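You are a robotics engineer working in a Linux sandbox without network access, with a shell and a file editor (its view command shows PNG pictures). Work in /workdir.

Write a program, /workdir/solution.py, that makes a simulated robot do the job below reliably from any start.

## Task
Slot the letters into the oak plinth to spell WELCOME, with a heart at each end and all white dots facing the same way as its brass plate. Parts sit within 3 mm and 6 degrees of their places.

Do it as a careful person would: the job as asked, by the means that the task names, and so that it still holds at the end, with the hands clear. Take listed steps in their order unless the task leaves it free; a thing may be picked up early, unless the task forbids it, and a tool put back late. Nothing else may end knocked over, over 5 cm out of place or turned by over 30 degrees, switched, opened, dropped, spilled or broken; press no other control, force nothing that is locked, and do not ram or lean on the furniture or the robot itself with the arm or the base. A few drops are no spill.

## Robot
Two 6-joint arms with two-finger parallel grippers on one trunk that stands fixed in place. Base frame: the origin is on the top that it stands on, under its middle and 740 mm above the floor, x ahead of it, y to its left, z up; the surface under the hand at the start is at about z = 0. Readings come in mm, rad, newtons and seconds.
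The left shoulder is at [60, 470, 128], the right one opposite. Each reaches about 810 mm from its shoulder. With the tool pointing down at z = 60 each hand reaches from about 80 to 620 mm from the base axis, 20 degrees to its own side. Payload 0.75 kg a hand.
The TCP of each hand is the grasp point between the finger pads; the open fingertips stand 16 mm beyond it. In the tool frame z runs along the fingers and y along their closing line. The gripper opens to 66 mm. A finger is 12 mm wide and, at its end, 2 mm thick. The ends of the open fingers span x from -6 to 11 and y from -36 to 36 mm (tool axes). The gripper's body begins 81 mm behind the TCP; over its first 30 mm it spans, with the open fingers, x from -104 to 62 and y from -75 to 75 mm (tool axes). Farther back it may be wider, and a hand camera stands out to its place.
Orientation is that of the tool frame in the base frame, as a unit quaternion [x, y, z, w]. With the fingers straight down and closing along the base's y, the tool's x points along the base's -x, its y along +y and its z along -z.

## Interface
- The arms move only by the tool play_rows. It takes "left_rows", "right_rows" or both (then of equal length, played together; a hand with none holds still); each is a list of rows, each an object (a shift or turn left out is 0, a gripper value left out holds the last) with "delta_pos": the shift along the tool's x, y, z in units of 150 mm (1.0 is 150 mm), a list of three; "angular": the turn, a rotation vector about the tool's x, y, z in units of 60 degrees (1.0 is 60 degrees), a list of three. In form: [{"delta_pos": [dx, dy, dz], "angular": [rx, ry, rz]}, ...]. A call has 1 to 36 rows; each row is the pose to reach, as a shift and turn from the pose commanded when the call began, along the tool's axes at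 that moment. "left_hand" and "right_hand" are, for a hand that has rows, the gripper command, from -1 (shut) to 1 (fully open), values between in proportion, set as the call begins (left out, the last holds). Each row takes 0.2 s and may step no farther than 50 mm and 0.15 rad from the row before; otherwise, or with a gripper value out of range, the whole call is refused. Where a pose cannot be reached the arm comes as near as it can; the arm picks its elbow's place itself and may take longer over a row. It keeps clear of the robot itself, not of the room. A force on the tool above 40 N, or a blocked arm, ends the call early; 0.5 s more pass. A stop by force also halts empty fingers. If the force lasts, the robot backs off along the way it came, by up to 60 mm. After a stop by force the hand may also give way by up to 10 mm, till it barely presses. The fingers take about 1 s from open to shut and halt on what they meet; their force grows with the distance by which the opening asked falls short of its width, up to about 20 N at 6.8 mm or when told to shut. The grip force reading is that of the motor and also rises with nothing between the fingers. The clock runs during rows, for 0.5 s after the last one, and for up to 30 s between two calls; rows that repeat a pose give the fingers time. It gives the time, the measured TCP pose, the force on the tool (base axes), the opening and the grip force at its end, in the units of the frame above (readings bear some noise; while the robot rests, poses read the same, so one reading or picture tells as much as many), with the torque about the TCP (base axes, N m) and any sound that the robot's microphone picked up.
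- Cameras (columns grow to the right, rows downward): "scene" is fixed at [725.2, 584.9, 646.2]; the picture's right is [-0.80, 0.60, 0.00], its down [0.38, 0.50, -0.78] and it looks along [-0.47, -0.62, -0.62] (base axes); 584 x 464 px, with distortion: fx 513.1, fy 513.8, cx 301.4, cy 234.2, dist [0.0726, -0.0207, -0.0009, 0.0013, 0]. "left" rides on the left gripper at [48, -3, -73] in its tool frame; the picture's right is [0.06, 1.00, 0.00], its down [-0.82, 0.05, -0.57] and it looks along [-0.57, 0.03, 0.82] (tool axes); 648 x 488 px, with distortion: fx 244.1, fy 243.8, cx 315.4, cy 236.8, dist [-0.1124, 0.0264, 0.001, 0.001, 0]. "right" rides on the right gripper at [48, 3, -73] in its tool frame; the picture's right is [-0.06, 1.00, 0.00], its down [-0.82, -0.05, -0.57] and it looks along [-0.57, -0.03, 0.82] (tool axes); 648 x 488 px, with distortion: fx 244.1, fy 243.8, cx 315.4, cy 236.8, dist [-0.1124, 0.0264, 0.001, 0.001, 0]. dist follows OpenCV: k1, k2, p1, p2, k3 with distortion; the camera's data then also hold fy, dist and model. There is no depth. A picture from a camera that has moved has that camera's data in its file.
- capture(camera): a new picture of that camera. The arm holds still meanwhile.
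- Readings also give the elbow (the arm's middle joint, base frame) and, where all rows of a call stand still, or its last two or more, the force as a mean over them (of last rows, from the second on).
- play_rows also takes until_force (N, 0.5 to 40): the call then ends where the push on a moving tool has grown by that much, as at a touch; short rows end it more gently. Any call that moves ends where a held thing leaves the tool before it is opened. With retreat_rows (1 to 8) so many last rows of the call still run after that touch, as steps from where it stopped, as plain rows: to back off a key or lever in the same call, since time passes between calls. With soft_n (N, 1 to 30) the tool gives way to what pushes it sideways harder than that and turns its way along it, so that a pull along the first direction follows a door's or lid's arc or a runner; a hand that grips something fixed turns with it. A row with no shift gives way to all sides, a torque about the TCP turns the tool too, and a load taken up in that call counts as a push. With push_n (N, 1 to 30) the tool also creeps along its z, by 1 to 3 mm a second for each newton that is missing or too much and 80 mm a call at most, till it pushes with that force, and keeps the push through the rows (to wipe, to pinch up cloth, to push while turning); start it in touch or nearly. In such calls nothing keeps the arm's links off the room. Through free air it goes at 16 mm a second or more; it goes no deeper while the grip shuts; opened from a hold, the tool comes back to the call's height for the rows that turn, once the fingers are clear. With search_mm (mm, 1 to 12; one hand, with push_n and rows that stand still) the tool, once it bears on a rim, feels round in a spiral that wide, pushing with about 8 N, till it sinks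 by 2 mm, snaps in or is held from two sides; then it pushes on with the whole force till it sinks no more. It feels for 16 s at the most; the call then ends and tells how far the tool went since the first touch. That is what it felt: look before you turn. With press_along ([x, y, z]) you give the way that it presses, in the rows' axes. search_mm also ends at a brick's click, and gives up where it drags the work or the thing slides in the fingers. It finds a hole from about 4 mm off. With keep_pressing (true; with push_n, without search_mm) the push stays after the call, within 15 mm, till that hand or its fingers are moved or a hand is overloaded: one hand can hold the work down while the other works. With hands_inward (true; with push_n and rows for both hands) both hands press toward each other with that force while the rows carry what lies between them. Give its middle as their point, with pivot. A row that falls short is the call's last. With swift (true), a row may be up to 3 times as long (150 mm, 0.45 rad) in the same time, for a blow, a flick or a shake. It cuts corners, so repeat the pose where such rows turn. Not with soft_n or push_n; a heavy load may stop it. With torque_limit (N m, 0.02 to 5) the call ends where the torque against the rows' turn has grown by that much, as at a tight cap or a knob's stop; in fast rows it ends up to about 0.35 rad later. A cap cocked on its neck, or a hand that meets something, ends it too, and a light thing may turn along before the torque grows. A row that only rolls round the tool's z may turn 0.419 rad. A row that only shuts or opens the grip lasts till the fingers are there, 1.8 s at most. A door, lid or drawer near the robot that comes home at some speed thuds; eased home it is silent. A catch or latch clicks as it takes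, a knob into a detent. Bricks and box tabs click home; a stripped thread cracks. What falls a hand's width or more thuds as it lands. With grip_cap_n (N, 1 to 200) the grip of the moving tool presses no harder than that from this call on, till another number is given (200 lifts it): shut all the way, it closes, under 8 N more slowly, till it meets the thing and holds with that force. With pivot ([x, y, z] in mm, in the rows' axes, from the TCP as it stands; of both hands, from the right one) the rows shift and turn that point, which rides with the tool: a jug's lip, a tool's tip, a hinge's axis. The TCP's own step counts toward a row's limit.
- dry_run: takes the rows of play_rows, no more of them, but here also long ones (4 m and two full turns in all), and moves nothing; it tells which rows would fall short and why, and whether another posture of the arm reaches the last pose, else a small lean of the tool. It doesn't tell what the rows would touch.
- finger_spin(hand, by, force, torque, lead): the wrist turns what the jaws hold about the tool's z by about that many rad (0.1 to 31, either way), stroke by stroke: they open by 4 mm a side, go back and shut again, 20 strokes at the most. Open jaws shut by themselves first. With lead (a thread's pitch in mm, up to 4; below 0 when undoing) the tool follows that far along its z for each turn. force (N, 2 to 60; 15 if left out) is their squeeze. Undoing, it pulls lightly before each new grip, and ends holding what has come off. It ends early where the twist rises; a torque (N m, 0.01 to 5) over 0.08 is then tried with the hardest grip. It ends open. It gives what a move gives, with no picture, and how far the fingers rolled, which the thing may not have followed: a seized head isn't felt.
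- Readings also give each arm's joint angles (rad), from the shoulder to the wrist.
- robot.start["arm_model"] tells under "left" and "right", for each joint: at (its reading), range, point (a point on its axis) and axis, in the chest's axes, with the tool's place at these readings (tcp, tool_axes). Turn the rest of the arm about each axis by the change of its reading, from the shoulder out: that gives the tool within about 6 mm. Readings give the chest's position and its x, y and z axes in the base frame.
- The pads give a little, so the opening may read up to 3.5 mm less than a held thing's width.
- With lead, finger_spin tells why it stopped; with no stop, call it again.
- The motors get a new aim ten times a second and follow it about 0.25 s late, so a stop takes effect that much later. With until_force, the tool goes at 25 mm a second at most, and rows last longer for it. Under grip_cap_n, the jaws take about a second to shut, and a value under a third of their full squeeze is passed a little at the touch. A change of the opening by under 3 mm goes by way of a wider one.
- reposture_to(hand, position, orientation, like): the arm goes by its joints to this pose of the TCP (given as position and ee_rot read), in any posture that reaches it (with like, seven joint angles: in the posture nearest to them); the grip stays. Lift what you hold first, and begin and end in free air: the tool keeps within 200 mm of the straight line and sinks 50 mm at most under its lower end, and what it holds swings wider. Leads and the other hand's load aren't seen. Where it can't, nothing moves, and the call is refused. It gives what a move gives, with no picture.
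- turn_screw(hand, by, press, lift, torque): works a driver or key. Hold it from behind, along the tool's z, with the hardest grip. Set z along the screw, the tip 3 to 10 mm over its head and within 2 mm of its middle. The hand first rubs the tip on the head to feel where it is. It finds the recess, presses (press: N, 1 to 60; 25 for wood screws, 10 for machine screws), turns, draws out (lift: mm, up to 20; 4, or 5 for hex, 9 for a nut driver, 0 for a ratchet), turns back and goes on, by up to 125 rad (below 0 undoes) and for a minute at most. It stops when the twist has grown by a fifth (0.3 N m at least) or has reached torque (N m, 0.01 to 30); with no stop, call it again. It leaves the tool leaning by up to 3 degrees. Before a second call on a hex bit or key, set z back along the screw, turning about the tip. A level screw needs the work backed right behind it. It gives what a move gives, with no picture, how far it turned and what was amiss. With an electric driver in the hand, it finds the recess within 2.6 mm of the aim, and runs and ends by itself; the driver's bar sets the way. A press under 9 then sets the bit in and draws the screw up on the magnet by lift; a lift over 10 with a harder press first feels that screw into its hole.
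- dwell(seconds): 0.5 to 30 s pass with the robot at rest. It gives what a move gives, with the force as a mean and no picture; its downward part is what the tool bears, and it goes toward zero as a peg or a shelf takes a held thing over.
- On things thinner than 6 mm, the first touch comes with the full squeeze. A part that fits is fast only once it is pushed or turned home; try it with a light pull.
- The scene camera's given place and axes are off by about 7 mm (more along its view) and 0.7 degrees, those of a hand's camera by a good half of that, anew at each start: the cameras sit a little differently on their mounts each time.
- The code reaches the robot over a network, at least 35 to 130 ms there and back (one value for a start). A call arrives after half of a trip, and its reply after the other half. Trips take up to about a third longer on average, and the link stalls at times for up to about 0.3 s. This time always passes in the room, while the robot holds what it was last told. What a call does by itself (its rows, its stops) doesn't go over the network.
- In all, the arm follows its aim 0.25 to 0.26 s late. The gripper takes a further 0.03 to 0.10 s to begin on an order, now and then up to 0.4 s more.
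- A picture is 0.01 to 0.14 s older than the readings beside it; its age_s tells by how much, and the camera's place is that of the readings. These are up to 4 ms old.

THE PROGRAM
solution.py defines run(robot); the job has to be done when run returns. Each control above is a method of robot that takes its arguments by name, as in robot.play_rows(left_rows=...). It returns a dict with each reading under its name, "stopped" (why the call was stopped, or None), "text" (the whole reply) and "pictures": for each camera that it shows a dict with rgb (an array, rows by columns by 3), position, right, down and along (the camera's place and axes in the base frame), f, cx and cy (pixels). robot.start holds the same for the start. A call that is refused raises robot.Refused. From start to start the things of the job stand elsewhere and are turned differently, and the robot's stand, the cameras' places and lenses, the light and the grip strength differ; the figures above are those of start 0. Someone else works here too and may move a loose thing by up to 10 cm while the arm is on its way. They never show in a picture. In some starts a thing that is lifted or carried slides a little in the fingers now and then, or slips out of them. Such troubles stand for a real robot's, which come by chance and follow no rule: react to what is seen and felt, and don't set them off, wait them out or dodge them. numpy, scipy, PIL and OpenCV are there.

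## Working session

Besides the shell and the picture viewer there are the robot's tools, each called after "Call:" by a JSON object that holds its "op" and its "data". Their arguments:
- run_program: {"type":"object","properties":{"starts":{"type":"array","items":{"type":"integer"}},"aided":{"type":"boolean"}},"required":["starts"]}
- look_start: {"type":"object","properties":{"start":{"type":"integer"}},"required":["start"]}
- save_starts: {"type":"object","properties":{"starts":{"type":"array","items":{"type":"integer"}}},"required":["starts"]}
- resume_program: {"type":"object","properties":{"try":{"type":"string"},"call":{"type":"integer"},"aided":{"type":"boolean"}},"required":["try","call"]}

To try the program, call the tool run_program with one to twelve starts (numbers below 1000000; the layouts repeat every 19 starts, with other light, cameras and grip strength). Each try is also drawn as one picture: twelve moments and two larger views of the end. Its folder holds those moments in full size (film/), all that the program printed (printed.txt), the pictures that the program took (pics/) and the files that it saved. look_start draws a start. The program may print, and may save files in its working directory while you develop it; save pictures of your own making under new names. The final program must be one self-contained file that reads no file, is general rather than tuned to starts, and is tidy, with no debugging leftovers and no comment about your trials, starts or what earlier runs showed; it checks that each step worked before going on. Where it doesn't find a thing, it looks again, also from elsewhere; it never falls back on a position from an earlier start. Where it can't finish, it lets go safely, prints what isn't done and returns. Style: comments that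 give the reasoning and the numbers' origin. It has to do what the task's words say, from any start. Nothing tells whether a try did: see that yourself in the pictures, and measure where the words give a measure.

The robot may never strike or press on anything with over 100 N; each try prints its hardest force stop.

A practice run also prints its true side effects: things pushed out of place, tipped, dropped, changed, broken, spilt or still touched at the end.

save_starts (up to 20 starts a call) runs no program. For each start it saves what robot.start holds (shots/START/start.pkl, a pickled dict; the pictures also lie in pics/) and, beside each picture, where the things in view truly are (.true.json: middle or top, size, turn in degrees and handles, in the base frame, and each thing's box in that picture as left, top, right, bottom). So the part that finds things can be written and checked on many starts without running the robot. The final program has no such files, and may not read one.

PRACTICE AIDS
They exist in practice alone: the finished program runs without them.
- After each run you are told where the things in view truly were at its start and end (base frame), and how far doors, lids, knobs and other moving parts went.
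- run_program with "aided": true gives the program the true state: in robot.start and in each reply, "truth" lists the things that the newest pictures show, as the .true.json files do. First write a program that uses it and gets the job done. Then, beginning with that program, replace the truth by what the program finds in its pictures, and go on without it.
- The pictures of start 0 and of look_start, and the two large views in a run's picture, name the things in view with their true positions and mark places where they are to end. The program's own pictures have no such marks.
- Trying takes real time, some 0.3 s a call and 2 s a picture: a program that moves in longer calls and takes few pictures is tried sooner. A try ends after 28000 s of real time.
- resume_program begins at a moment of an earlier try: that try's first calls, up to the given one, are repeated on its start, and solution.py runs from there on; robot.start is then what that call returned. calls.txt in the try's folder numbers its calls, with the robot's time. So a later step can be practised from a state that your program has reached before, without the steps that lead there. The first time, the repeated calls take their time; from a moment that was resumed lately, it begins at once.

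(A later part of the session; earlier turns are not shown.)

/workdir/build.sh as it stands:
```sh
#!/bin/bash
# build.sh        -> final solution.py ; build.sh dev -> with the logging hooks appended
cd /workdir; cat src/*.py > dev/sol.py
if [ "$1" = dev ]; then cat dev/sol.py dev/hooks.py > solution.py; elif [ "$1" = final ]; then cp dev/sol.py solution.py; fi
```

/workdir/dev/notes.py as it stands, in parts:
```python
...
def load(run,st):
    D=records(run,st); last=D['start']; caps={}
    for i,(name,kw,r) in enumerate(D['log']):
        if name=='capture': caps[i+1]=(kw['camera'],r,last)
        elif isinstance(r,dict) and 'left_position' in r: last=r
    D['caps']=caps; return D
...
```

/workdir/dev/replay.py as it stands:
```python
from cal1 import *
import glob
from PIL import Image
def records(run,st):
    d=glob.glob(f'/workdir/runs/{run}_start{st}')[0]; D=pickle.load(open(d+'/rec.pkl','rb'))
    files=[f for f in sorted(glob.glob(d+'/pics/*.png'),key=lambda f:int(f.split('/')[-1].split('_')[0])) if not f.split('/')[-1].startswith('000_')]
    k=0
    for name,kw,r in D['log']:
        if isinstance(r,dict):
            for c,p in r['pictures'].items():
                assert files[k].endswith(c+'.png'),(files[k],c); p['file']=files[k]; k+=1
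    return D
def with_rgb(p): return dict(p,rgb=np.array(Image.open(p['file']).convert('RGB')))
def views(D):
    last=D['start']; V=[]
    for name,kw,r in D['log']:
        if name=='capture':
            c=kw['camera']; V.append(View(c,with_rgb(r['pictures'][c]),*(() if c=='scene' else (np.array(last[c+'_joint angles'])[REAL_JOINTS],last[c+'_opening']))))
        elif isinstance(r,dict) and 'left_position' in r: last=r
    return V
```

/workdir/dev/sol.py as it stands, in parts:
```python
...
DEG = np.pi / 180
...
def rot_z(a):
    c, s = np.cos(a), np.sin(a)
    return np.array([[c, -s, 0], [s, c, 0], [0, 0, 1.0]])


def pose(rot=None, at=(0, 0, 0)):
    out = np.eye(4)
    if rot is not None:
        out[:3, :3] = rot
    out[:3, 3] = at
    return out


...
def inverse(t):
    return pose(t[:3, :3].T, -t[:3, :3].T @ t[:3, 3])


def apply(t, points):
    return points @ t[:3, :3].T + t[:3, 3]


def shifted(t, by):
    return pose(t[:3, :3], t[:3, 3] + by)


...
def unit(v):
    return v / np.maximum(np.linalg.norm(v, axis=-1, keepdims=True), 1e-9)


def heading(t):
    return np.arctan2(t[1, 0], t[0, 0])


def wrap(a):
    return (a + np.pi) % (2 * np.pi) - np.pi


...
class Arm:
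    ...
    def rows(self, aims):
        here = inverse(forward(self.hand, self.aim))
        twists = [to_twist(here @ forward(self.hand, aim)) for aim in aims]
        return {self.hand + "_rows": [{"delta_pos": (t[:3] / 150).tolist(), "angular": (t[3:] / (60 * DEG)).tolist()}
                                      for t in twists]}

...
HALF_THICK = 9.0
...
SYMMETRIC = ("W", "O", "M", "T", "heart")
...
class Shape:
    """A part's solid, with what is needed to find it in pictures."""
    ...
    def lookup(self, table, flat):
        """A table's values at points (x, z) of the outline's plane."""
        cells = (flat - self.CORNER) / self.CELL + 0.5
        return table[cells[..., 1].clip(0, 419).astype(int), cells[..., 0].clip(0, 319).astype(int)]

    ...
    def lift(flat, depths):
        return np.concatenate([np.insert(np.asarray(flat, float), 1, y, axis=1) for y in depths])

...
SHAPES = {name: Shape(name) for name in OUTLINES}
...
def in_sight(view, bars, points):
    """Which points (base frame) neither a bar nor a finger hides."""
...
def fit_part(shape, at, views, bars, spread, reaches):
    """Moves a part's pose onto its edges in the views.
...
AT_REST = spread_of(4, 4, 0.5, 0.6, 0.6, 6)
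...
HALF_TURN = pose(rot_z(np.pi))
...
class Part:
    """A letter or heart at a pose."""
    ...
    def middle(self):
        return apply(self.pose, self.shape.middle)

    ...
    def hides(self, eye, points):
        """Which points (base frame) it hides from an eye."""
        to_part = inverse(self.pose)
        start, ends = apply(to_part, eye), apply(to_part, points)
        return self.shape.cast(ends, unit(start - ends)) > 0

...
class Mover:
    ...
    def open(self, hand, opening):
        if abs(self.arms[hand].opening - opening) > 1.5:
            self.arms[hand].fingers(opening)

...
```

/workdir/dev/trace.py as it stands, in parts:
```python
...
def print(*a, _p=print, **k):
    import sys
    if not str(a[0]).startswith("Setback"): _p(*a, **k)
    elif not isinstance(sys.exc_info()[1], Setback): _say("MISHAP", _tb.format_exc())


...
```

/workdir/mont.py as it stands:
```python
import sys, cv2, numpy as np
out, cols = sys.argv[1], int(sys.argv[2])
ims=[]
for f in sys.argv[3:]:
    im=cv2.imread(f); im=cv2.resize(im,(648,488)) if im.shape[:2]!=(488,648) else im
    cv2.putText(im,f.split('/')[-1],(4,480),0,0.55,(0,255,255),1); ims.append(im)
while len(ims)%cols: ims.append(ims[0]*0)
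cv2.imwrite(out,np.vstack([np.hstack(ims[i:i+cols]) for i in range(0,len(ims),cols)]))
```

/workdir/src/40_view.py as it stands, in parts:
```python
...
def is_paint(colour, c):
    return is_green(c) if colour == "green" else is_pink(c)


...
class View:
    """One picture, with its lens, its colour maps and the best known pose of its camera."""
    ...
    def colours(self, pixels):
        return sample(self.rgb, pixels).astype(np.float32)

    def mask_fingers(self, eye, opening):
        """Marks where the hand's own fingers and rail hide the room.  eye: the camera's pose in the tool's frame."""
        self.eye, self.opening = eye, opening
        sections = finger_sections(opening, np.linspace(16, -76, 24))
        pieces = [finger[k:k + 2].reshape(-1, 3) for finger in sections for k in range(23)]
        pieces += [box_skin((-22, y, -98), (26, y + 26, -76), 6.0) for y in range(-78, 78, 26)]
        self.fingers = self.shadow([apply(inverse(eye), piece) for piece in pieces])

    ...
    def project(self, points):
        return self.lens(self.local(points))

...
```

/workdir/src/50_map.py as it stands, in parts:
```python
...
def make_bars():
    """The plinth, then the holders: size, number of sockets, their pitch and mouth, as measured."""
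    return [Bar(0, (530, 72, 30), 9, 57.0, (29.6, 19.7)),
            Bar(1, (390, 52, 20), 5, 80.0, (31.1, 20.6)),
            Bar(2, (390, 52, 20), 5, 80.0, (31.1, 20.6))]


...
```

View /workdir/v/a.png

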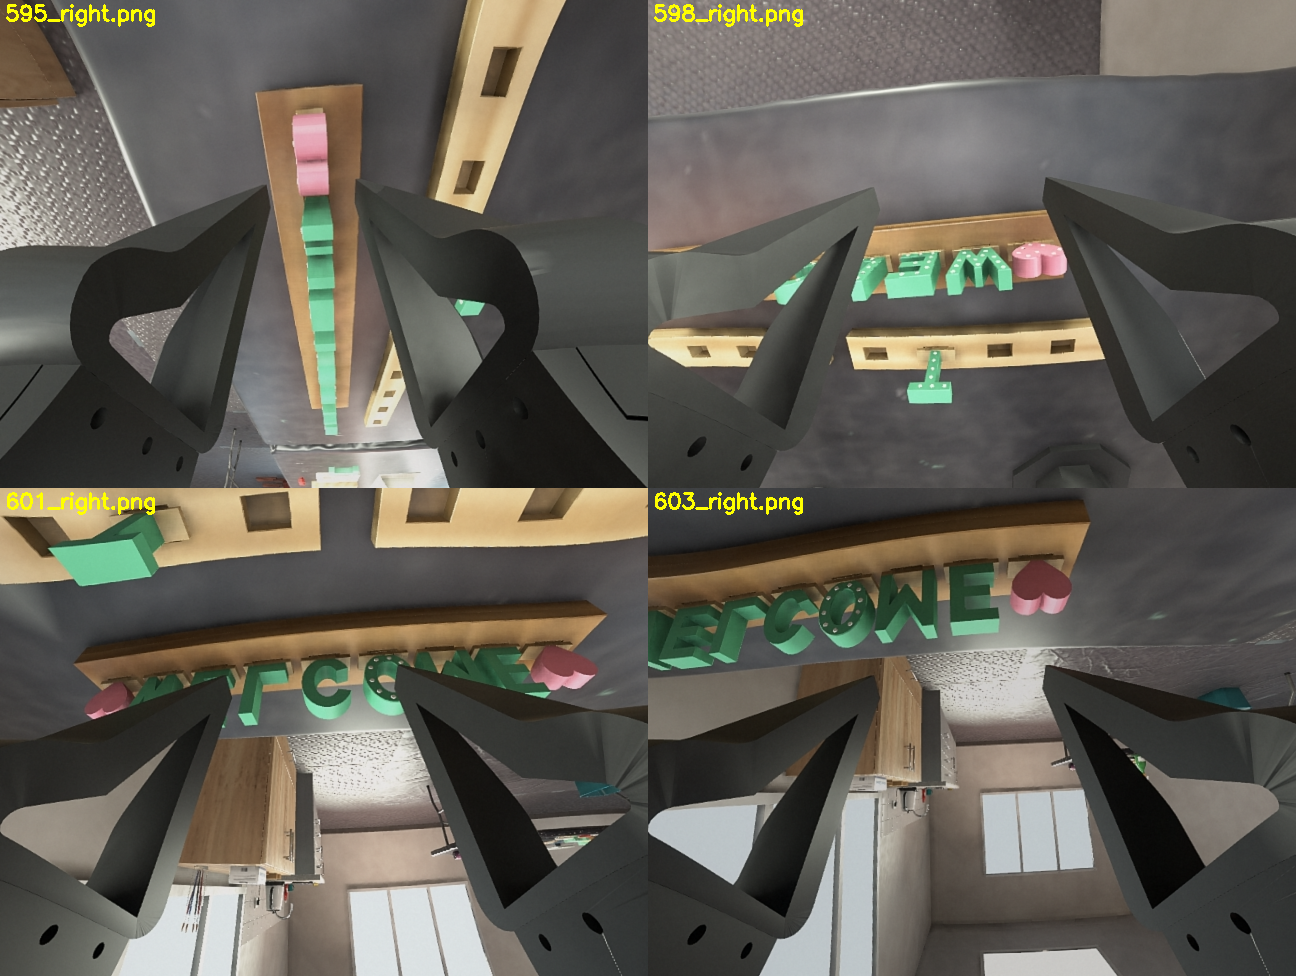

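```bash
cd /workdir; ./build.sh dev; cat dev/sv.py; cat dev/sr.py; grep -n "capture" runs/026_start310/calls.txt | wc -l; head -70 runs/026_start310/calls.txt | tr '\n' ';'; ls runs/026_start310/pics/*.png | sed 's/.*\///; s/.png//' | tr '\n' ' '
```

```text
# sv.py RUN:START... : the first survey, replayed; errors against the truth
from bt import *
for a in sys.argv[1:]:
    run,st=a.split(':'); st=int(st); D=load(run,st); calls=sorted(D['caps']); t0=time.time()
    w=Scout(FakeRobot(D['start'])); cal=w.cal
    def view(c):
        cam,r,last=D['caps'][c]
        v=View(cam,with_rgb(r['pictures'][cam]),*(() if cam=='scene' else (np.array(last[cam+'_joint angles'])[REAL_JOINTS],)))
        if cam!='scene': v.mask_fingers(cal.eye(cam),last[cam+'_opening'])
        cal.place(v); return v
    V=[view(c) for c in calls[:21]]; w.calibrate(V); w.update_parts(V[1:])
    T={(t['name'],tuple(np.round(np.array(t['centre'])/20))):t for c in calls[:21] for t in D['caps'][c][1]['truth'] if 'dotted' in t['name']}.values()
    E=[]
    for p in w.parts:
        t=min(T,key=lambda t:np.linalg.norm(p.middle()-t['centre'])); E.append((p,t,p.middle()-t['centre']))
    m=np.median([e[2] for e in E],0); out=[]
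    for p,t,e in E:
        dy=wrap(heading(p.pose)-t['yaw']*DEG)/DEG if t['tilt']<10 else 0; dt=np.arccos(min(1,p.pose[2,2]))/DEG-t['tilt']
        if NAME[t['name']]!=p.shape.name or np.linalg.norm(e-m)>3 or abs(dy)>3 and (p.sure>.6 or abs(dy)<177) or abs(dt)>3: out.append(f'{p.shape.name} {(e-m).round(1)} dyaw {dy:.0f} dtilt {dt:.0f} sure {p.sure:.1f}')
    print(a,len(w.parts),'parts',round(time.time()-t0),'s',out,flush=True)
# sr.py RUN:START... : replays every search with the recorded calibration; prints what is found against the truth
from bt import *
import sol
for a in sys.argv[1:]:
    run,st=a.split(':'); st=int(st); D=load(run,st); calls=sorted(D['caps'])
    L=open(glob.glob(f'/workdir/runs/{run}_start{st}')[0]+'/log.txt').read().split('\n')
    notes=[n for n in D['notes'] if n['kind']=='look']
    for i,l in enumerate(L):
        if 'SEARCH' not in l: continue
        c0=int(l[1:l.index(']')]); l2=next((m for m in L[i:] if '  found' in m),None)
        if not l2: continue
        c1=int(l2[1:l2.index(']')]); ns=[n for n in notes if c0<n['call']<=c1]
        if not ns: continue
        V=[]; T={}
        for n in ns:
            c=max(c for c in calls if c<=n['call']); cam,r,last=D['caps'][c]
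            v=View(cam,with_rgb(r['pictures'][cam]),np.array(last[cam+'_joint angles'])[REAL_JOINTS]); v.mask_fingers(n['eye'],last[cam+'_opening']); v.pose=n['pose']; V.append(v)
            T.update({(t['name'],tuple(np.round(np.array(t['centre'])/20))):t for t in r.get('truth') or [] if 'dotted' in t['name']})
        w=Scout(FakeRobot(D['start']))
        for b,p in zip(w.bars,ns[-1]['bars']): b.pose=p
        w.cal.bars=w.bars; w.parts=[Part(SHAPES[a_],b) for a_,b in ns[-1]['parts']]; old=list(w.parts); t0=time.time(); w.update_parts(V); out=[]
        for p in w.parts:
            if p not in old and T:
                t=min(T.values(),key=lambda t:np.linalg.norm(p.middle()-t['centre']))
                e=np.linalg.norm(p.middle()-t['centre']); dt=np.arccos(np.clip(p.pose[2,2],-1,1))/DEG-t['tilt']
                out.append(('BAD ' if NAME[t['name']]!=p.shape.name or e>9 or abs(dt)>5 else '')+f"{p.shape.name}/{NAME[t['name']]} e{e:.0f} dt{dt:.0f} tilt{t['tilt']}")
        print(a,c0,len(V),'views',round(time.time()-t0),'s','total',len(w.parts),'was',l2.split('total')[-1],out,flush=True)
128
1 0.8 s reposture_to;2 1.6 s reposture_to;3 5.3 s play_rows;4 8.9 s play_rows;5 9.0 s capture;6 13.4 s play_rows;7 13.5 s capture;8 16.9 s play_rows;9 16.9 s capture;10 20.0 s play_rows;11 20.1 s capture;12 22.9 s play_rows;13 23.0 s capture;14 26.4 s play_rows;15 26.5 s capture;16 30.4 s play_rows;17 30.4 s capture;18 34.5 s play_rows;19 34.5 s capture;20 37.8 s play_rows;21 37.9 s capture;22 42.3 s play_rows;23 42.4 s capture;24 47.1 s play_rows;25 47.1 s capture;26 50.4 s play_rows;27 54.8 s play_rows;28 54.9 s capture;29 58.1 s play_rows;30 58.2 s capture;31 61.0 s play_rows;32 61.1 s capture;33 64.0 s play_rows;34 64.0 s capture;35 67.5 s play_rows;36 67.6 s capture;37 71.4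 s play_rows;38 71.5 s capture;39 75.6 s play_rows;40 75.6 s capture;41 78.9 s play_rows;42 78.9 s capture;43 83.4 s play_rows;44 83.5 s capture;45 88.2 s play_rows;46 88.2 s capture;47 115.9 s play_rows;48 120.9 s play_rows;49 120.9 s capture;50 126.0 s play_rows;51 126.1 s capture;52 126.5 s dry_run;53 126.5 s dry_run;54 126.6 s dry_run;55 126.7 s dry_run;56 126.7 s dry_run;57 126.8 s dry_run;58 127.4 s dry_run;59 128.4 s play_rows;60 132.0 s play_rows;61 136.1 s play_rows;62 136.2 s capture;63 141.1 s play_rows;64 142.2 s play_rows;65 142.3 s capture;66 145.2 s play_rows;67 148.4 s play_rows;68 154.0 s play_rows;69 155.3 s play_rows;70 155.4 s capture;000_left 000_right 000_scene 006_scene 008_right 011_right 013_right 016_right 018_right 021_right 023_right 026_right 028_right 031_right 035_left 037_left 040_left 042_left 045_left 047_left 050_left 052_left 055_left 057_left 061_right 064_right 076_left 079_left 086_left 088_left 091_left 095_left 099_left 102_left 104_left 108_right 252_left 257_left 261_left 264_left 267_left 270_left 276_left 280_left 286_left 288_left 291_left 294_left 299_left 301_left 303_left 307_right 312_left 316_left 323_left 325_left 330_left 334_left 337_right 347_right 351_right 356_right 358_right 365_right 368_right 373_left 377_left 383_left 385_left 390_left 393_left 396_left 401_left 405_left 409_right 413_right 418_right 423_right 428_right 429_left 432_right 434_right 443_right 448_right 449_left 452_right 455_right 460_right 463_right 465_right 468_right 472_right 474_right 479_right 482_right 487_right 490_right 495_right 500_right 501_left 504_right 506_right 510_right 513_right 515_right 518_right 524_right 526_right 530_right 533_right 537_left 544_left 548_left 550_left 552_left 555_left 558_right 561_right 566_right 568_right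 573_right 576_right 578_right 581_right 585_right 587_right 591_right 595_right 598_right 601_right 603_right 
```

Call:
{"op": "run_program", "data": {"starts": [310], "aided": true}}

```text
start 310: the program ran to its end; ended at 772 s after 391 calls; force stops 0; side effects: none; picture: runs/027_start310/film.png
truly, at the start (base frame, mm): oak plinth middle [511.0, -149.0, 15.0], turned 92.0 degrees; dotted heart middle [278.0, -281.0, 31.0], turned 66.0 degrees; dotted double-you letter middle [518.0, 220.0, 40.0], turned -6.0 degrees; dotted ee letter middle [229.0, -322.0, 40.0], turned -81.0 degrees; dotted ell letter middle [151.0, 28.0, 40.0], turned -94.0 degrees; dotted cee letter middle [301.0, -202.0, 40.0], turned -142.0 degrees; dotted oh letter middle [334.0, -27.0, 40.0], turned 91.0 degrees; dotted em letter middle [234.0, -528.0, 40.0], turned -73.0 degrees; dotted ee letter middle [285.0, 243.0, 9.0], turned 58.0 degrees; dotted heart middle [265.0, -75.0, 31.0], turned 144.0 degrees; letter holder middle [385.0, 85.0, 10.0], turned 90.0 degrees; dotted tee letter middle [385.0, -265.0, 46.0], turned 90.0 degrees; letter holder middle [385.0, -345.0, 10.0], turned 90.0 degrees
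truly, at the end (base frame, mm): oak plinth middle [511.0, -149.0, 15.0], turned 92.0 degrees; dotted heart middle [521.0, -376.0, 47.0], turned 92.0 degrees; dotted double-you letter middle [518.0, -319.0, 56.0], turned 92.0 degrees; dotted ee letter middle [516.0, -262.0, 56.0], turned 92.0 degrees; dotted ell letter middle [513.0, -206.0, 56.0], turned 92.0 degrees; dotted cee letter middle [511.0, -149.0, 56.0], turned 92.0 degrees; dotted oh letter middle [509.0, -91.0, 56.0], turned 92.0 degrees; dotted em letter middle [507.0, -35.0, 56.0], turned 92.0 degrees; dotted ee letter middle [504.0, 22.0, 56.0], turned 92.0 degrees; dotted heart middle [502.0, 79.0, 47.0], turned 91.0 degrees; letter holder middle [385.0, -345.0, 10.0], turned 90.0 degrees; dotted tee letter middle [385.0, -265.0, 46.0], turned 90.0 degrees
Done: all nine parts are seated.
```

```bash
cd /workdir; cp dev/final_v1.py solution.py; python dev/sum.py 027; grep -A12 SURVEY runs/027_start310/log.txt | cut -c1-150; grep -E "DOTS|PICK O|SEARCH|found" runs/027_start310/log.txt | cut -c1-200; P=runs/026_start310/pics; python mont.py v/a.png 3 $P/061_right.png $P/064_right.png $P/099_left.png $P/102_left.png $P/104_left.png $P/108_right.png; python mont.py v/b.png 3 $P/409_right.png $P/413_right.png $P/418_right.png $P/423_right.png $P/428_right.png $P/429_left.png $P/432_right.png $P/434_right.png $P/443_right.png
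```

```text
027_start310 SURVEY@46 E->7lB(t) ~ [71 E doesn't look as expected] search E->7l ~ w f ~ M->6r heart->8l O->5r [184 O has slid in fingers] m again ~ C->4r L->3r [238 L has slid in fingers] m again ~ E->2r ~ W->1l(t) W->1r heart->0r [328 heart has slid in fingers] m again [337 heart has slid in fingers] m again [345 heart has slid in fingers] m again(t) heart->0r ~ END@391 real 619 

[46] SURVEY ['[ 512.1 -151.7    0. ] yaw 92 up [  0   0 100]', '[386.4  82.6   0. ] yaw 90 up [  0   0 100]', '[ 386.8 -347.3    0. ] yaw 90 up [  0  
[46]     M [ 236.2 -531.1    0.4] yaw -73 up [  0   0 100] 0.4
[46]     W [519.  217.6   0.3] yaw -6 up [  0   0 100] 1.1
[46]     O [335.3 -29.8  -0.3] yaw 91 up [  1   0 100] 0.0
[46]     E [ 231.1 -325.     0.1] yaw -81 up [  0   0 100] inf
[46]     E [320.1 218.5   9.3] yaw 58 up [  -2 -100   -1] inf
[46]     C [ 303.2 -204.8   -0.3] yaw -142 up [ -1   0 100] inf
[46]     L [152.3  25.1  -0.1] yaw -93 up [  0   0 100] inf
[46]     T [ 386.3 -267.4    6.4] yaw 90 up [  0   0 100] 0.4
[46]     heart [267.1 -77.9   0.1] yaw 144 up [  0   0 100] 1.3
[46]     heart [ 279.9 -283.3    0.2] yaw 66 up [  0   0 100] 1.0
[52] PICK E->7 left B pad [-2.5 -4.  49.3] x [-0.   0.8  0.6] lean 53>38 cost 12.7 [260.  30.   0.] yaw -30 up [  0   0 100]
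[55]   look left [(40, 41), (87, 87), (5, 5)] slack [ 0. -0.  0. -0. -0. -0.]
[72] SEARCH [260.   30.   39.5]
[82]    found [('E', '[318.1  -8.9  25.9] yaw 149 up [100   0  -8]', np.float64(inf))] total 10
[110] DOTS M 0.43 1.33
[171] DOTS O 0.0 1.21
[171] PICK O->5 right A pad [-15.   0.  37.] x [1.  0.  0.3] lean 15>15 cost 1.4 SEAT
```

View /workdir/v/b.png

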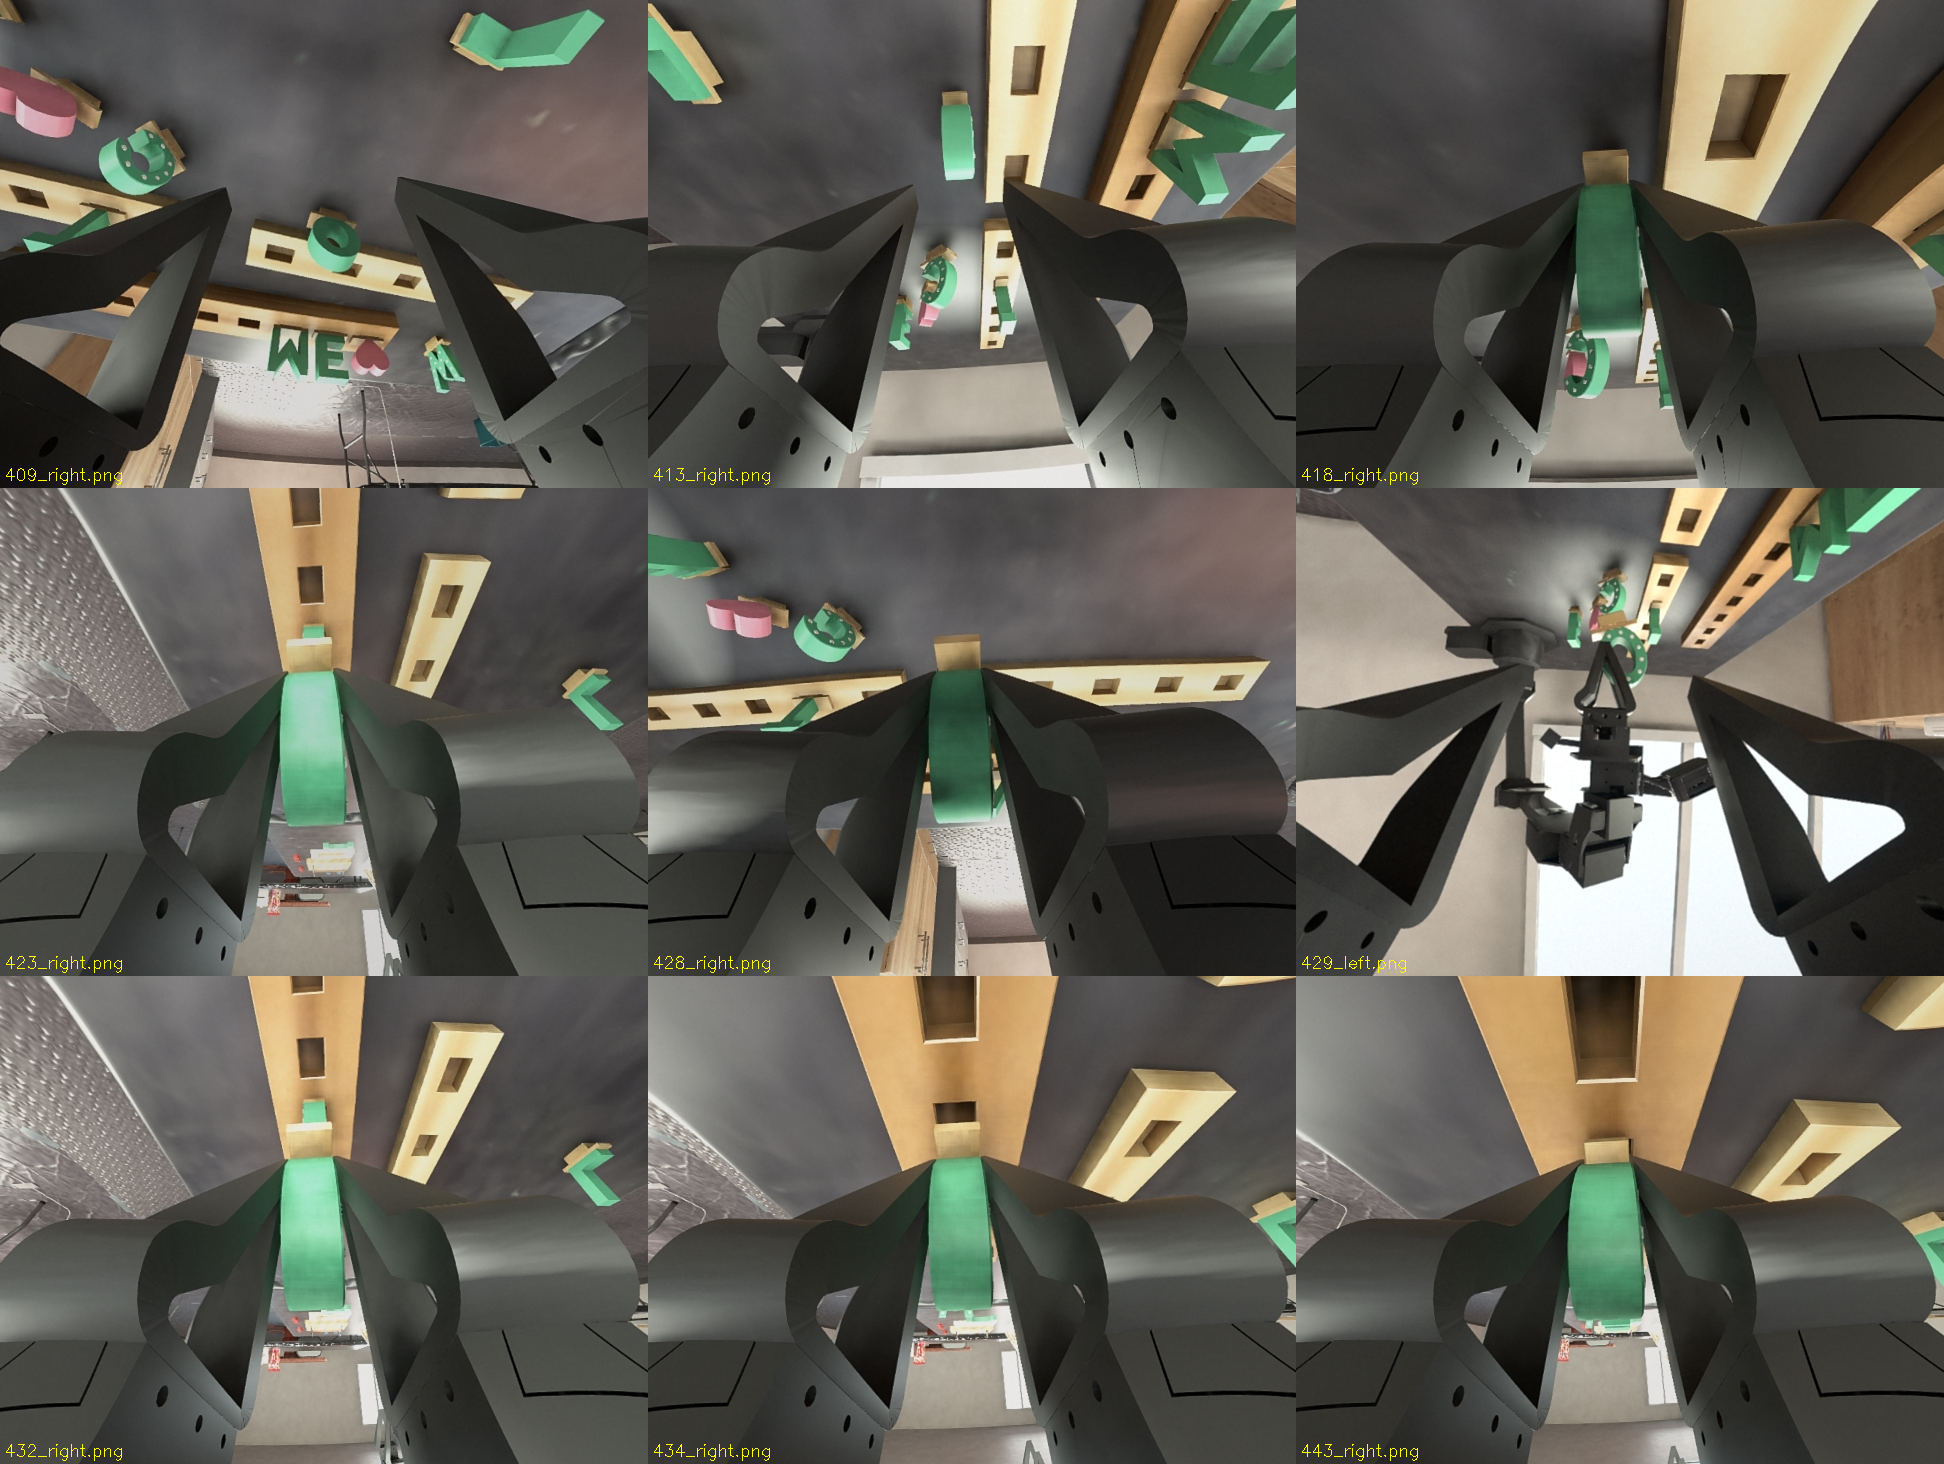

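```bash
cd /workdir; cat dev/bt.py; ls -d runs/*/rec.pkl | wc -l; ls -d runs/*/rec.pkl | sed 's/runs\///; s/\/rec.pkl//' | tr '\n' ' '; du -sh runs; df -h /workdir | tail -1
```

```text
# bt.py RUN START... : replays the bar tracking on the recorded pictures; prints where it differs from the truth
from notes import *
class FakeRobot:
    Refused=Exception
    def __init__(s,start): s.start=start
def truth_bars(r):
    return [(t['name'],np.array(t['centre'][:2]),t['yaw']) for t in r.get('truth') or [] if 'dotted' not in t['name'] and t.get('size') and max(t['size'])>300]
def track(run,st,verbose=False):
    D=load(run,st); w=Scout(FakeRobot(D['start'])); cal=w.cal; calls=sorted(D['caps']); notes=[n for n in D['notes'] if n['kind']=='look']
    def view(c):
        cam,r,last=D['caps'][c]
        v=View(cam,with_rgb(r['pictures'][cam]),*(() if cam=='scene' else (np.array(last[cam+'_joint angles'])[REAL_JOINTS],)))
        if cam!='scene': v.mask_fingers(cal.eye(cam),last[cam+'_opening'])
        cal.place(v); return v
    w.calibrate([view(c) for c in calls[:21]])
    ref={}; out=[]; prev=calls[20]; errs=[]; ag=[]
    for c in calls[21:]:
        cam,r,last=D['caps'][c]
        for name,kw,_ in D['log'][prev:c]:
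            g=kw.get('left_hand',kw.get('right_hand'))
            if g==-1: [cal.loosen(b,1.0) for b in cal.bars[1:]]
            if name=='play_rows' and len(kw.get('left_rows',kw.get('right_rows')))>2 and g is None: cal.loosen(cal.bars[0],0.4)
        prev=c
        n=next((n for n in notes if n['call']>=c and n['hand']==cam),None)
        if cam=='scene' or n is None or n['call']>c+3: continue
        v=view(c); v.mask_parts([Part(SHAPES[a],b) for a,b in n['parts']]); old=[b.pose for b in cal.bars]
        ok=cal.absorb(v); A=[tuple(map(int,np.sum(b.agreement(v),1))) for b in cal.bars]
        ag+=[(f/s,c,k,f,s) for k,(f,s) in enumerate(A) if s>=10]
        if not ok: out.append(f'LOST@{c}{A}')
        for a,b in zip(old,cal.bars):
            d=to_twist(inverse(a)@b.pose)[[0,1,5]]/[1,1,DEG]
            if np.abs(d*[1,1,4]).max()>1.5: out.append(f'mv{b.number}@{c}{d.round(1)}')
        for name,at,yaw in truth_bars(r):
            b=min(cal.bars,key=lambda b:np.linalg.norm(b.pose[:2,3]-at))
            if A[b.number][1]<10: continue
            e=np.r_[b.pose[:2,3]-at,wrap(2*(heading(b.pose)-yaw*DEG))/2/DEG*4]; errs.append((c,b.number,e))
    bad=[]
    for k in range(3):
        E=[(c,e) for c,b,e in errs if b==k]
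        if E:
            m=np.median([e for c,e in E],0); bad+=[f'{k}@{c}{(e-m).round(1)}' for c,e in E if np.abs(e-m).max()>2.5]
    ag.sort()
    print(run,st,'views',len(calls),'agree',np.round(np.percentile([a[0] for a in ag],[2,10,50]),2),[a[1:] for a in ag[:3]],'\n   ',' '.join(out)[:500],'\n    BAD',len(bad),' '.join(bad)[:400],flush=True)
if __name__=='__main__':
    for st in sys.argv[2:]: track(sys.argv[1],int(st))
60
008_start3 008_start5 009_start1 010_start19 010_start21 010_start22 010_start23 010_start24 010_start25 010_start26 010_start29 010_start30 010_start33 011_start0 011_start13 013_start0 013_start13 014_start0 014_start3 014_start4 014_start5 014_start6 014_start7 016_start10 016_start11 016_start14 016_start2 016_start5 016_start6 018_start11 018_start46 018_start53 018_start54 018_start55 018_start56 020_start20 020_start28 020_start31 020_start32 020_start49 020_start65 021_start38 021_start39 021_start41 021_start42 021_start50 021_start51 022_start110 022_start111 022_start112 022_start113 022_start96 022_start97 024_start209 024_start210 024_start212 024_start213 024_start215 024_start96 027_start310 4.6G	runs
/dev/vda        252G  6.9G   75G   9% /
```

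```bash
cd /workdir/dev; cat notes.py; cat > dd.py <<'EOF'
# dd.py : data set of views of upright symmetric parts with their true facing -> dots.pkl
from bt import *
import pickle
out=[]
for d in sorted(glob.glob('/workdir/runs/*/rec.pkl')):
    run,st=d.split('/')[-2].split('_start'); st=int(st)
    if int(run)<16: continue
    D=load(run,st); calls=sorted(D['caps']); n0=len(out); T={}
    for n in D['notes']:
        if n['kind']!='look': continue
        c=max(c for c in calls if c<=n['call']); cam,r,last=D['caps'][c]
        if cam!=n['hand']: continue
        truth=[t for t in r.get('truth') or [] if 'dotted' in t['name']]
        items=[]
        for k,(name,at) in enumerate(n['parts']):
            if name not in SYMMETRIC or at[2,2]<.99 or not truth or n['hold']: continue
            p=Part(SHAPES[name],at); t=min(truth,key=lambda t:np.linalg.norm(p.middle()-t['centre']))
            dy=abs(wrap(heading(at)-t['yaw']*DEG))/DEG
            if NAME[t['name']]!=name or np.linalg.norm(p.middle()-t['centre'])>8 or t['tilt']>5 or 8<dy<172: continue
            if dy>90: at=at@HALF_TURN
            eye=n['pose'][:3,3]; way=eye-p.middle(); slant=abs(unit(way)@at[:3,1])
            if slant<.3 or 4*slant*244/np.linalg.norm(way)<1.3: continue
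            items.append((k,at))
        if items: out.append(dict(run=run,st=st,call=c,cam=cam,pic=r['pictures'][cam],eye=n['eye'],pose=n['pose'],opening=last[cam+'_opening'],bars=n['bars'],parts=n['parts'],items=items))
    print(run,st,len(out)-n0,end='; ',flush=True)
pickle.dump(out,open('dots.pkl','wb')); print(len(out),sum(len(o['items']) for o in out))
EOF
python dd.py
```

```text
from replay import *
def load(run,st):
    D=records(run,st); last=D['start']; caps={}
    for i,(name,kw,r) in enumerate(D['log']):
        if name=='capture': caps[i+1]=(kw['camera'],r,last)
        elif isinstance(r,dict) and 'left_position' in r: last=r
    D['caps']=caps; return D
def view_of(D,n):
    c,r,last=D['caps'][n['call']]
    v=View(c,with_rgb(r['pictures'][c]),*(() if c=='scene' else (np.array(last[c+'_joint angles'])[REAL_JOINTS],)))
    v.pose=n['pose']
    if c!='scene': v.mask_fingers(n['eye'],last[c+'_opening'])
    bars=make_bars()[:len(n['bars'])]
    for b,p in zip(bars,n['bars']): b.pose=p
    return v,bars,r.get('truth')
def overlay(v,bars,items,eye=None,size=400,half=None):
    """items: (shape,at,colour)"""
    px=v.project(apply(items[0][1],items[0][0].hull_points)); c=((px.max(0)+px.min(0))/2); h=half or (px.max(0)-px.min(0)).max()*.62+4
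    s=size/2/h; M=np.array([[s,0,size/2-s*c[0]],[0,s,size/2-s*c[1]]]); im=cv2.warpAffine(v.rgb[...,::-1].copy(),M,(size,size),flags=cv2.INTER_CUBIC)
    for S,at,col in items:
        idx,found,nor,off,rim,n=match_part(S,at,v,bars,3)
        for p,f,r in zip(v.project(apply(at,S.edge_at[idx])),found,rim):
            a=tuple((p*s+M[:,2]).round().astype(int)); b=tuple((f*s+M[:,2]).round().astype(int))
            cv2.line(im,a,b,(0,255,255),1); cv2.circle(im,a,2 if r else 1,col,-1)
    return im
def sheet(ims,cols,path):
    ims=ims+[ims[0]*0]*(-len(ims)%cols); cv2.imwrite(path,np.vstack([np.hstack(ims[i:i+cols]) for i in range(0,len(ims),cols)]))
if __name__=='__main__':
    D=load(sys.argv[1],int(sys.argv[2])); ims=[]
    for n in D['notes']:
        if n['kind']=='look' and n['hold'] and n['call'] in map(int,sys.argv[3:]):
            v,bars,_=view_of(D,n); S=SHAPES[n['hold'][0]]; at=v.pose@inverse(n['eye'])@inverse(n['hold'][1])
            ims.append(overlay(v,bars,[(S,at,(0,0,255))],n['eye']))
    sheet(ims,3,'../v/hold.png')
016 10 36; 016 11 16; 016 14 35; 016 2 23; 016 5 29; 016 6 46; 018 11 85; 018 46 36; 018 53 34; 018 54 24; 018 55 36; 018 56 24; 020 20 32; 020 28 32; 020 31 27; 020 32 22; 020 49 40; 020 65 26; 021 38 87; 021 39 62; 021 41 76; 021 42 66; 021 50 84; 021 51 77; 022 110 28; 022 111 31; 022 112 37; 022 113 26; 022 96 32; 022 97 26; 024 209 28; 024 210 25; 024 212 55; 024 213 23; 024 215 31; 024 96 29; 027 310 32; 1458 3979
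```

```bash
cd /workdir/dev; cat > dm.py <<'EOF'
from bt import *
import pickle
DATA=pickle.load(open('dots.pkl','rb'))
def mk(o):
    v=View(o['cam'],with_rgb(o['pic']),np.zeros(6)); v.mask_fingers(o['eye'],o['opening']); v.pose=o['pose']
    bars=make_bars()
    for b,p in zip(bars,o['bars']): b.pose=p
    return v,bars,[Part(SHAPES[a],b) for a,b in o['parts']]
if __name__=='__main__':
    acc={}
    G=np.stack(np.meshgrid(np.arange(-30,30,.25),np.arange(85,10,-.25)),-1)
    for o in DATA:
        good=[]
        for k,at in o['items']:
            way=o['pose'][:3,3]-apply(at,np.array([0,0,50.])); sl=-unit(way)@at[:3,1]
            if sl>.55 and np.linalg.norm(way)<290: good.append((k,at))
        if not good: continue
        v,bars,parts=mk(o)
        for k,at in good:
            S=parts[k].shape
            if in_sight(v,bars,apply(at,S.paint_points)).mean()<.98: continue
            at,sh=fit_part(S,at,[v],bars,AT_REST,(5,3,2))
            if sh<.8: continue
            im=v.colours(v.project(apply(at,np.insert(G,1,-9,axis=-1))))
            acc.setdefault(S.name,[]).append(im/np.median(im[S.lookup(S.paint_depth,G)>2].max(-1))*170)
    ims=[]
    for n,a in acc.items():
        print(n,len(a)); ims.append(np.mean(a,0).clip(0,255).astype(np.uint8)[...,::-1])
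    pickle.dump({n:np.mean(a,0) for n,a in acc.items()},open('dmean.pkl','wb'))
    cv2.imwrite('../v/a.png',np.hstack(ims))
EOF
python dm.py
```

```text
M 11
W 30
T 37
O 25
heart 85
```

View /workdir/v/a.png

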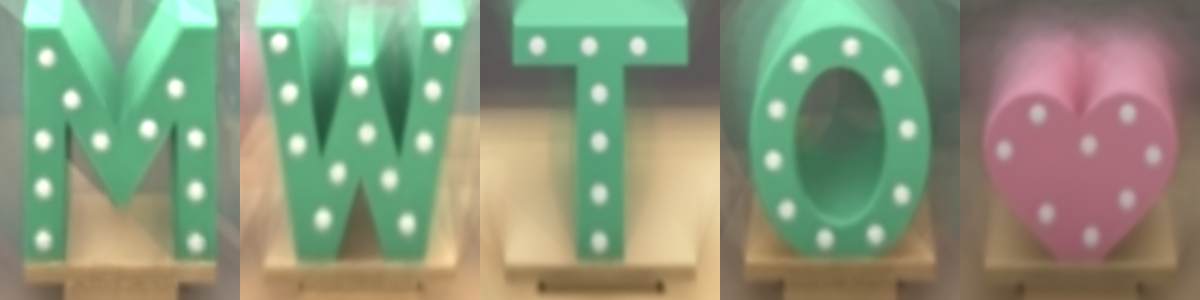

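```bash
cd /workdir/dev; cat > dt.py <<'EOF'
from dm import *
M=pickle.load(open('dmean.pkl','rb')); DOTS={}
G=np.stack(np.meshgrid(np.arange(-30,30,.25),np.arange(85,10,-.25)),-1)
for n,im in M.items():
    S=SHAPES[n]; w=(im[...,0]/im[...,1] if n!='heart' else im[...,1]/im[...,0])*(S.lookup(S.paint_depth,G)>2)
    lab,k=ndimage.label(w>.85)
    DOTS[n]=np.array([G[lab==i+1].mean(0) for i in range(k) if (lab==i+1).sum()>30]).round(0)
    if __name__=='__main__': print(n,DOTS[n].astype(int).tolist())
RING=np.r_[[[0,0]],[4*rot_z(a*DEG)[0,:2] for a in range(0,360,60)]]
SH=np.array([(x,z) for x in range(-8,9) for z in range(-8,9) if x*x+z*z<=64])
def white(S,c):
    weak,strong=np.moveaxis(c,-1,0)[[0,1] if S.colour=='green' else [1,0]]
    return (weak+3)/(strong+3)
def feats(S,at,v,bars,others):
    eye=v.pose[:3,3]; side=np.sign(apply(inverse(at),eye)[1])
    pts=apply(at,Shape.lift(S.face_points,[side*HALF_THICK])); slant=side*unit(eye-pts[0])@at[:3,1]
    width=4*slant*v.focal[0]/np.linalg.norm(eye-pts[0]); seen=in_sight(v,bars,pts)
    if width<1.3 or slant<.3 or seen.mean()<.5: return None
    for p in others: seen&=~p.hides(eye,pts)
    if seen.mean()<.5: return None
    c=v.colours(v.project(pts[seen])); paint=is_paint(S.colour,c).mean()
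    w=white(S,c); old=(np.percentile(w,94)-np.median(w))/(1.001-min(np.median(w),1)); base=np.median(w)
    d=DOTS[S.name]; P=apply(at,np.insert(d,1,side*HALF_THICK,axis=-1)); ok=in_sight(v,bars,P)
    for p in others: ok&=~p.hides(eye,P)
    if ok.sum()<4: return None
    flat=d[ok][None,:,None]+SH[:,None,None]+RING
    w=white(S,v.colours(v.project(apply(at,np.insert(flat,1,side*HALF_THICK,axis=-1)))))
    r=np.sort(w[...,1:],-1)
    a=np.median((w[...,0]-r[...,2:4].mean(-1)),1).max()/(1.001-min(base,1))
    b=np.median((w[...,0]-r[...,-2]),1).max()/(1.001-min(base,1))
    c_=np.median((w[...,0]-r[...,-1]),1).max()/(1.001-min(base,1))
    return [side,width,slant,seen.mean(),paint,old,a,b,c_,ok.sum(),base]
if __name__=='__main__':
    rng=np.random.default_rng(0); rows=[]; keys=[]
    for i,o in enumerate(DATA):
        v,bars,parts=mk(o)
        for k,at in o['items']:
            S=parts[k].shape; others=parts[:k]+parts[k+1:]
            for j,err in enumerate((0,3,6)):
                at2=shifted(at@pose(rot_z(rng.normal()*err*2*DEG)),err*rot_z(rng.uniform(0,7))[0])
                f=feats(S,at2,v,bars,others)
                if f: rows.append([j]+f); keys.append((i,k,S.name,at2))
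    pickle.dump((np.array(rows),keys),open('df.pkl','wb')); print(len(rows))
EOF
time python dt.py; python - <<'EOF'
import pickle, numpy as np
np.set_printoptions(precision=2,suppress=True,linewidth=200)
R,K=pickle.load(open('/workdir/dev/df.pkl','rb'))
for j in range(3):
  for lo,hi in ((1.3,2),(2,3),(3,20)):
    m=(R[:,0]==j)&(R[:,2]>=lo)&(R[:,2]<hi)&(R[:,5]>.6)
    print('err',j,'width',lo,hi,m.sum())
    for n,c in (('old',6),('a',7),('b',8),('c',9)):
        print('   ',n,'plain',np.percentile(R[m&(R[:,1]>0),c],[50,95,99,100]),'dots',np.percentile(R[m&(R[:,1]<0),c],[0,1,5,50]))
EOF
```

```text
M [[-18, 71], [14, 63], [-12, 60], [7, 53], [19, 50], [-19, 50], [-5, 50], [-19, 38], [19, 37], [-19, 25], [19, 24]]
W [[-20, 74], [20, 74], [0, 64], [18, 62], [-18, 62], [2, 52], [16, 50], [-16, 49], [-6, 42], [7, 40], [-9, 30], [12, 29]]
T [[-16, 74], [-3, 74], [9, 74], [0, 62], [0, 50], [0, 37], [0, 24]]
O [[3, 73], [-10, 69], [13, 66], [-16, 58], [17, 53], [-17, 45], [15, 36], [-13, 33], [9, 26], [-4, 25]]
heart [[-11, 57], [12, 57], [2, 49], [-19, 48], [18, 46], [12, 35], [-8, 32], [3, 26]]
4072
err 0 width 1.3 2 653
    old plain [0.08 0.22 0.3  0.41] dots [0.18 0.28 0.36 0.62]
    a plain [0.05 0.31 0.46 0.54] dots [0.2  0.25 0.37 0.75]
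    b plain [0.   0.02 0.04 0.06] dots [0.17 0.21 0.31 0.66]
    c plain [-0.02  0.    0.02  0.02] dots [0.06 0.12 0.22 0.55]
err 0 width 2 3 710
    old plain [0.08 0.16 1.39 1.51] dots [0.39 0.4  0.46 0.74]
    a plain [0.1  0.41 0.5  0.59] dots [0.46 0.51 0.57 0.86]
    b plain [-0.    0.03  0.08  0.21] dots [0.38 0.42 0.52 0.81]
    c plain [-0.02 -0.    0.01  0.06] dots [0.28 0.31 0.45 0.73]
err 0 width 3 20 18
    old plain [0.04 0.09 0.11 0.12] dots [0.54 0.55 0.56 0.63]
    a plain [0.05 0.26 0.31 0.32] dots [0.78 0.78 0.81 0.93]
    b plain [0.01 0.03 0.03 0.04] dots [0.75 0.75 0.78 0.91]
    c plain [-0.01  0.    0.01  0.01] dots [0.7  0.71 0.74 0.9 ]
err 1 width 1.3 2 647
    old plain [0.17 1.18 1.37 1.51] dots [0.13 0.27 0.35 0.58]
    a plain [0.05 0.28 0.41 0.53] dots [0.12 0.19 0.29 0.65]
    b plain [0.   0.03 0.04 0.07] dots [-0.01  0.06  0.18  0.55]
    c plain [-0.02  0.    0.02  0.03] dots [-0.16 -0.07 -0.04  0.36]
err 1 width 2 3 685
    old plain [0.12 0.91 1.27 1.75] dots [0.28 0.38 0.43 0.68]
    a plain [0.07 0.31 0.44 0.58] dots [0.24 0.32 0.49 0.8 ]
    b plain [0.   0.03 0.05 0.39] dots [0.13 0.25 0.36 0.74]
    c plain [-0.03 -0.    0.    0.02] dots [-0.05 -0.01  0.08  0.64]
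err 1 width 3 20 18
    old plain [0.04 0.53 0.85 0.93] dots [0.53 0.53 0.54 0.6 ]
    a plain [0.05 0.3  0.41 0.44] dots [0.74 0.75 0.77 0.9 ]
    b plain [0.01 0.04 0.06 0.07] dots [0.71 0.71 0.74 0.89]
    c plain [-0.01  0.    0.    0.01] dots [0.65 0.66 0.69 0.88]
err 2 width 1.3 2 561
    old plain [0.42 1.56 1.95 2.66] dots [0.06 0.11 0.3  0.57]
    a plain [0.05 0.22 0.38 0.74] dots [0.04 0.05 0.12 0.5 ]
    b plain [0.   0.03 0.04 0.05] dots [-0.05 -0.    0.01  0.36]
    c plain [-0.02  0.    0.01  0.04] dots [-0.21 -0.15 -0.1   0.1 ]
err 2 width 2 3 659
    old plain [0.5  1.63 1.99 2.43] dots [0.08 0.19 0.33 0.68]
    a plain [0.07 0.26 0.45 0.9 ] dots [0.05 0.09 0.14 0.69]
    b plain [0.   0.03 0.05 0.1 ] dots [-0.02 -0.    0.02  0.58]
    c plain [-0.02  0.    0.01  0.04] dots [-0.12 -0.1  -0.06  0.4 ]
err 2 width 3 20 18
    old plain [0.23 1.01 1.13 1.16] dots [0.54 0.54 0.54 0.59]
    a plain [0.04 0.24 0.35 0.38] dots [0.9  0.9  0.91 0.94]
    b plain [0.   0.01 0.02 0.02] dots [0.89 0.89 0.89 0.92]
    c plain [-0.01  0.    0.    0.  ] dots [0.86 0.86 0.86 0.9 ]
real	3m5.654s
user	2m56.509s
sys	0m5.891s
```

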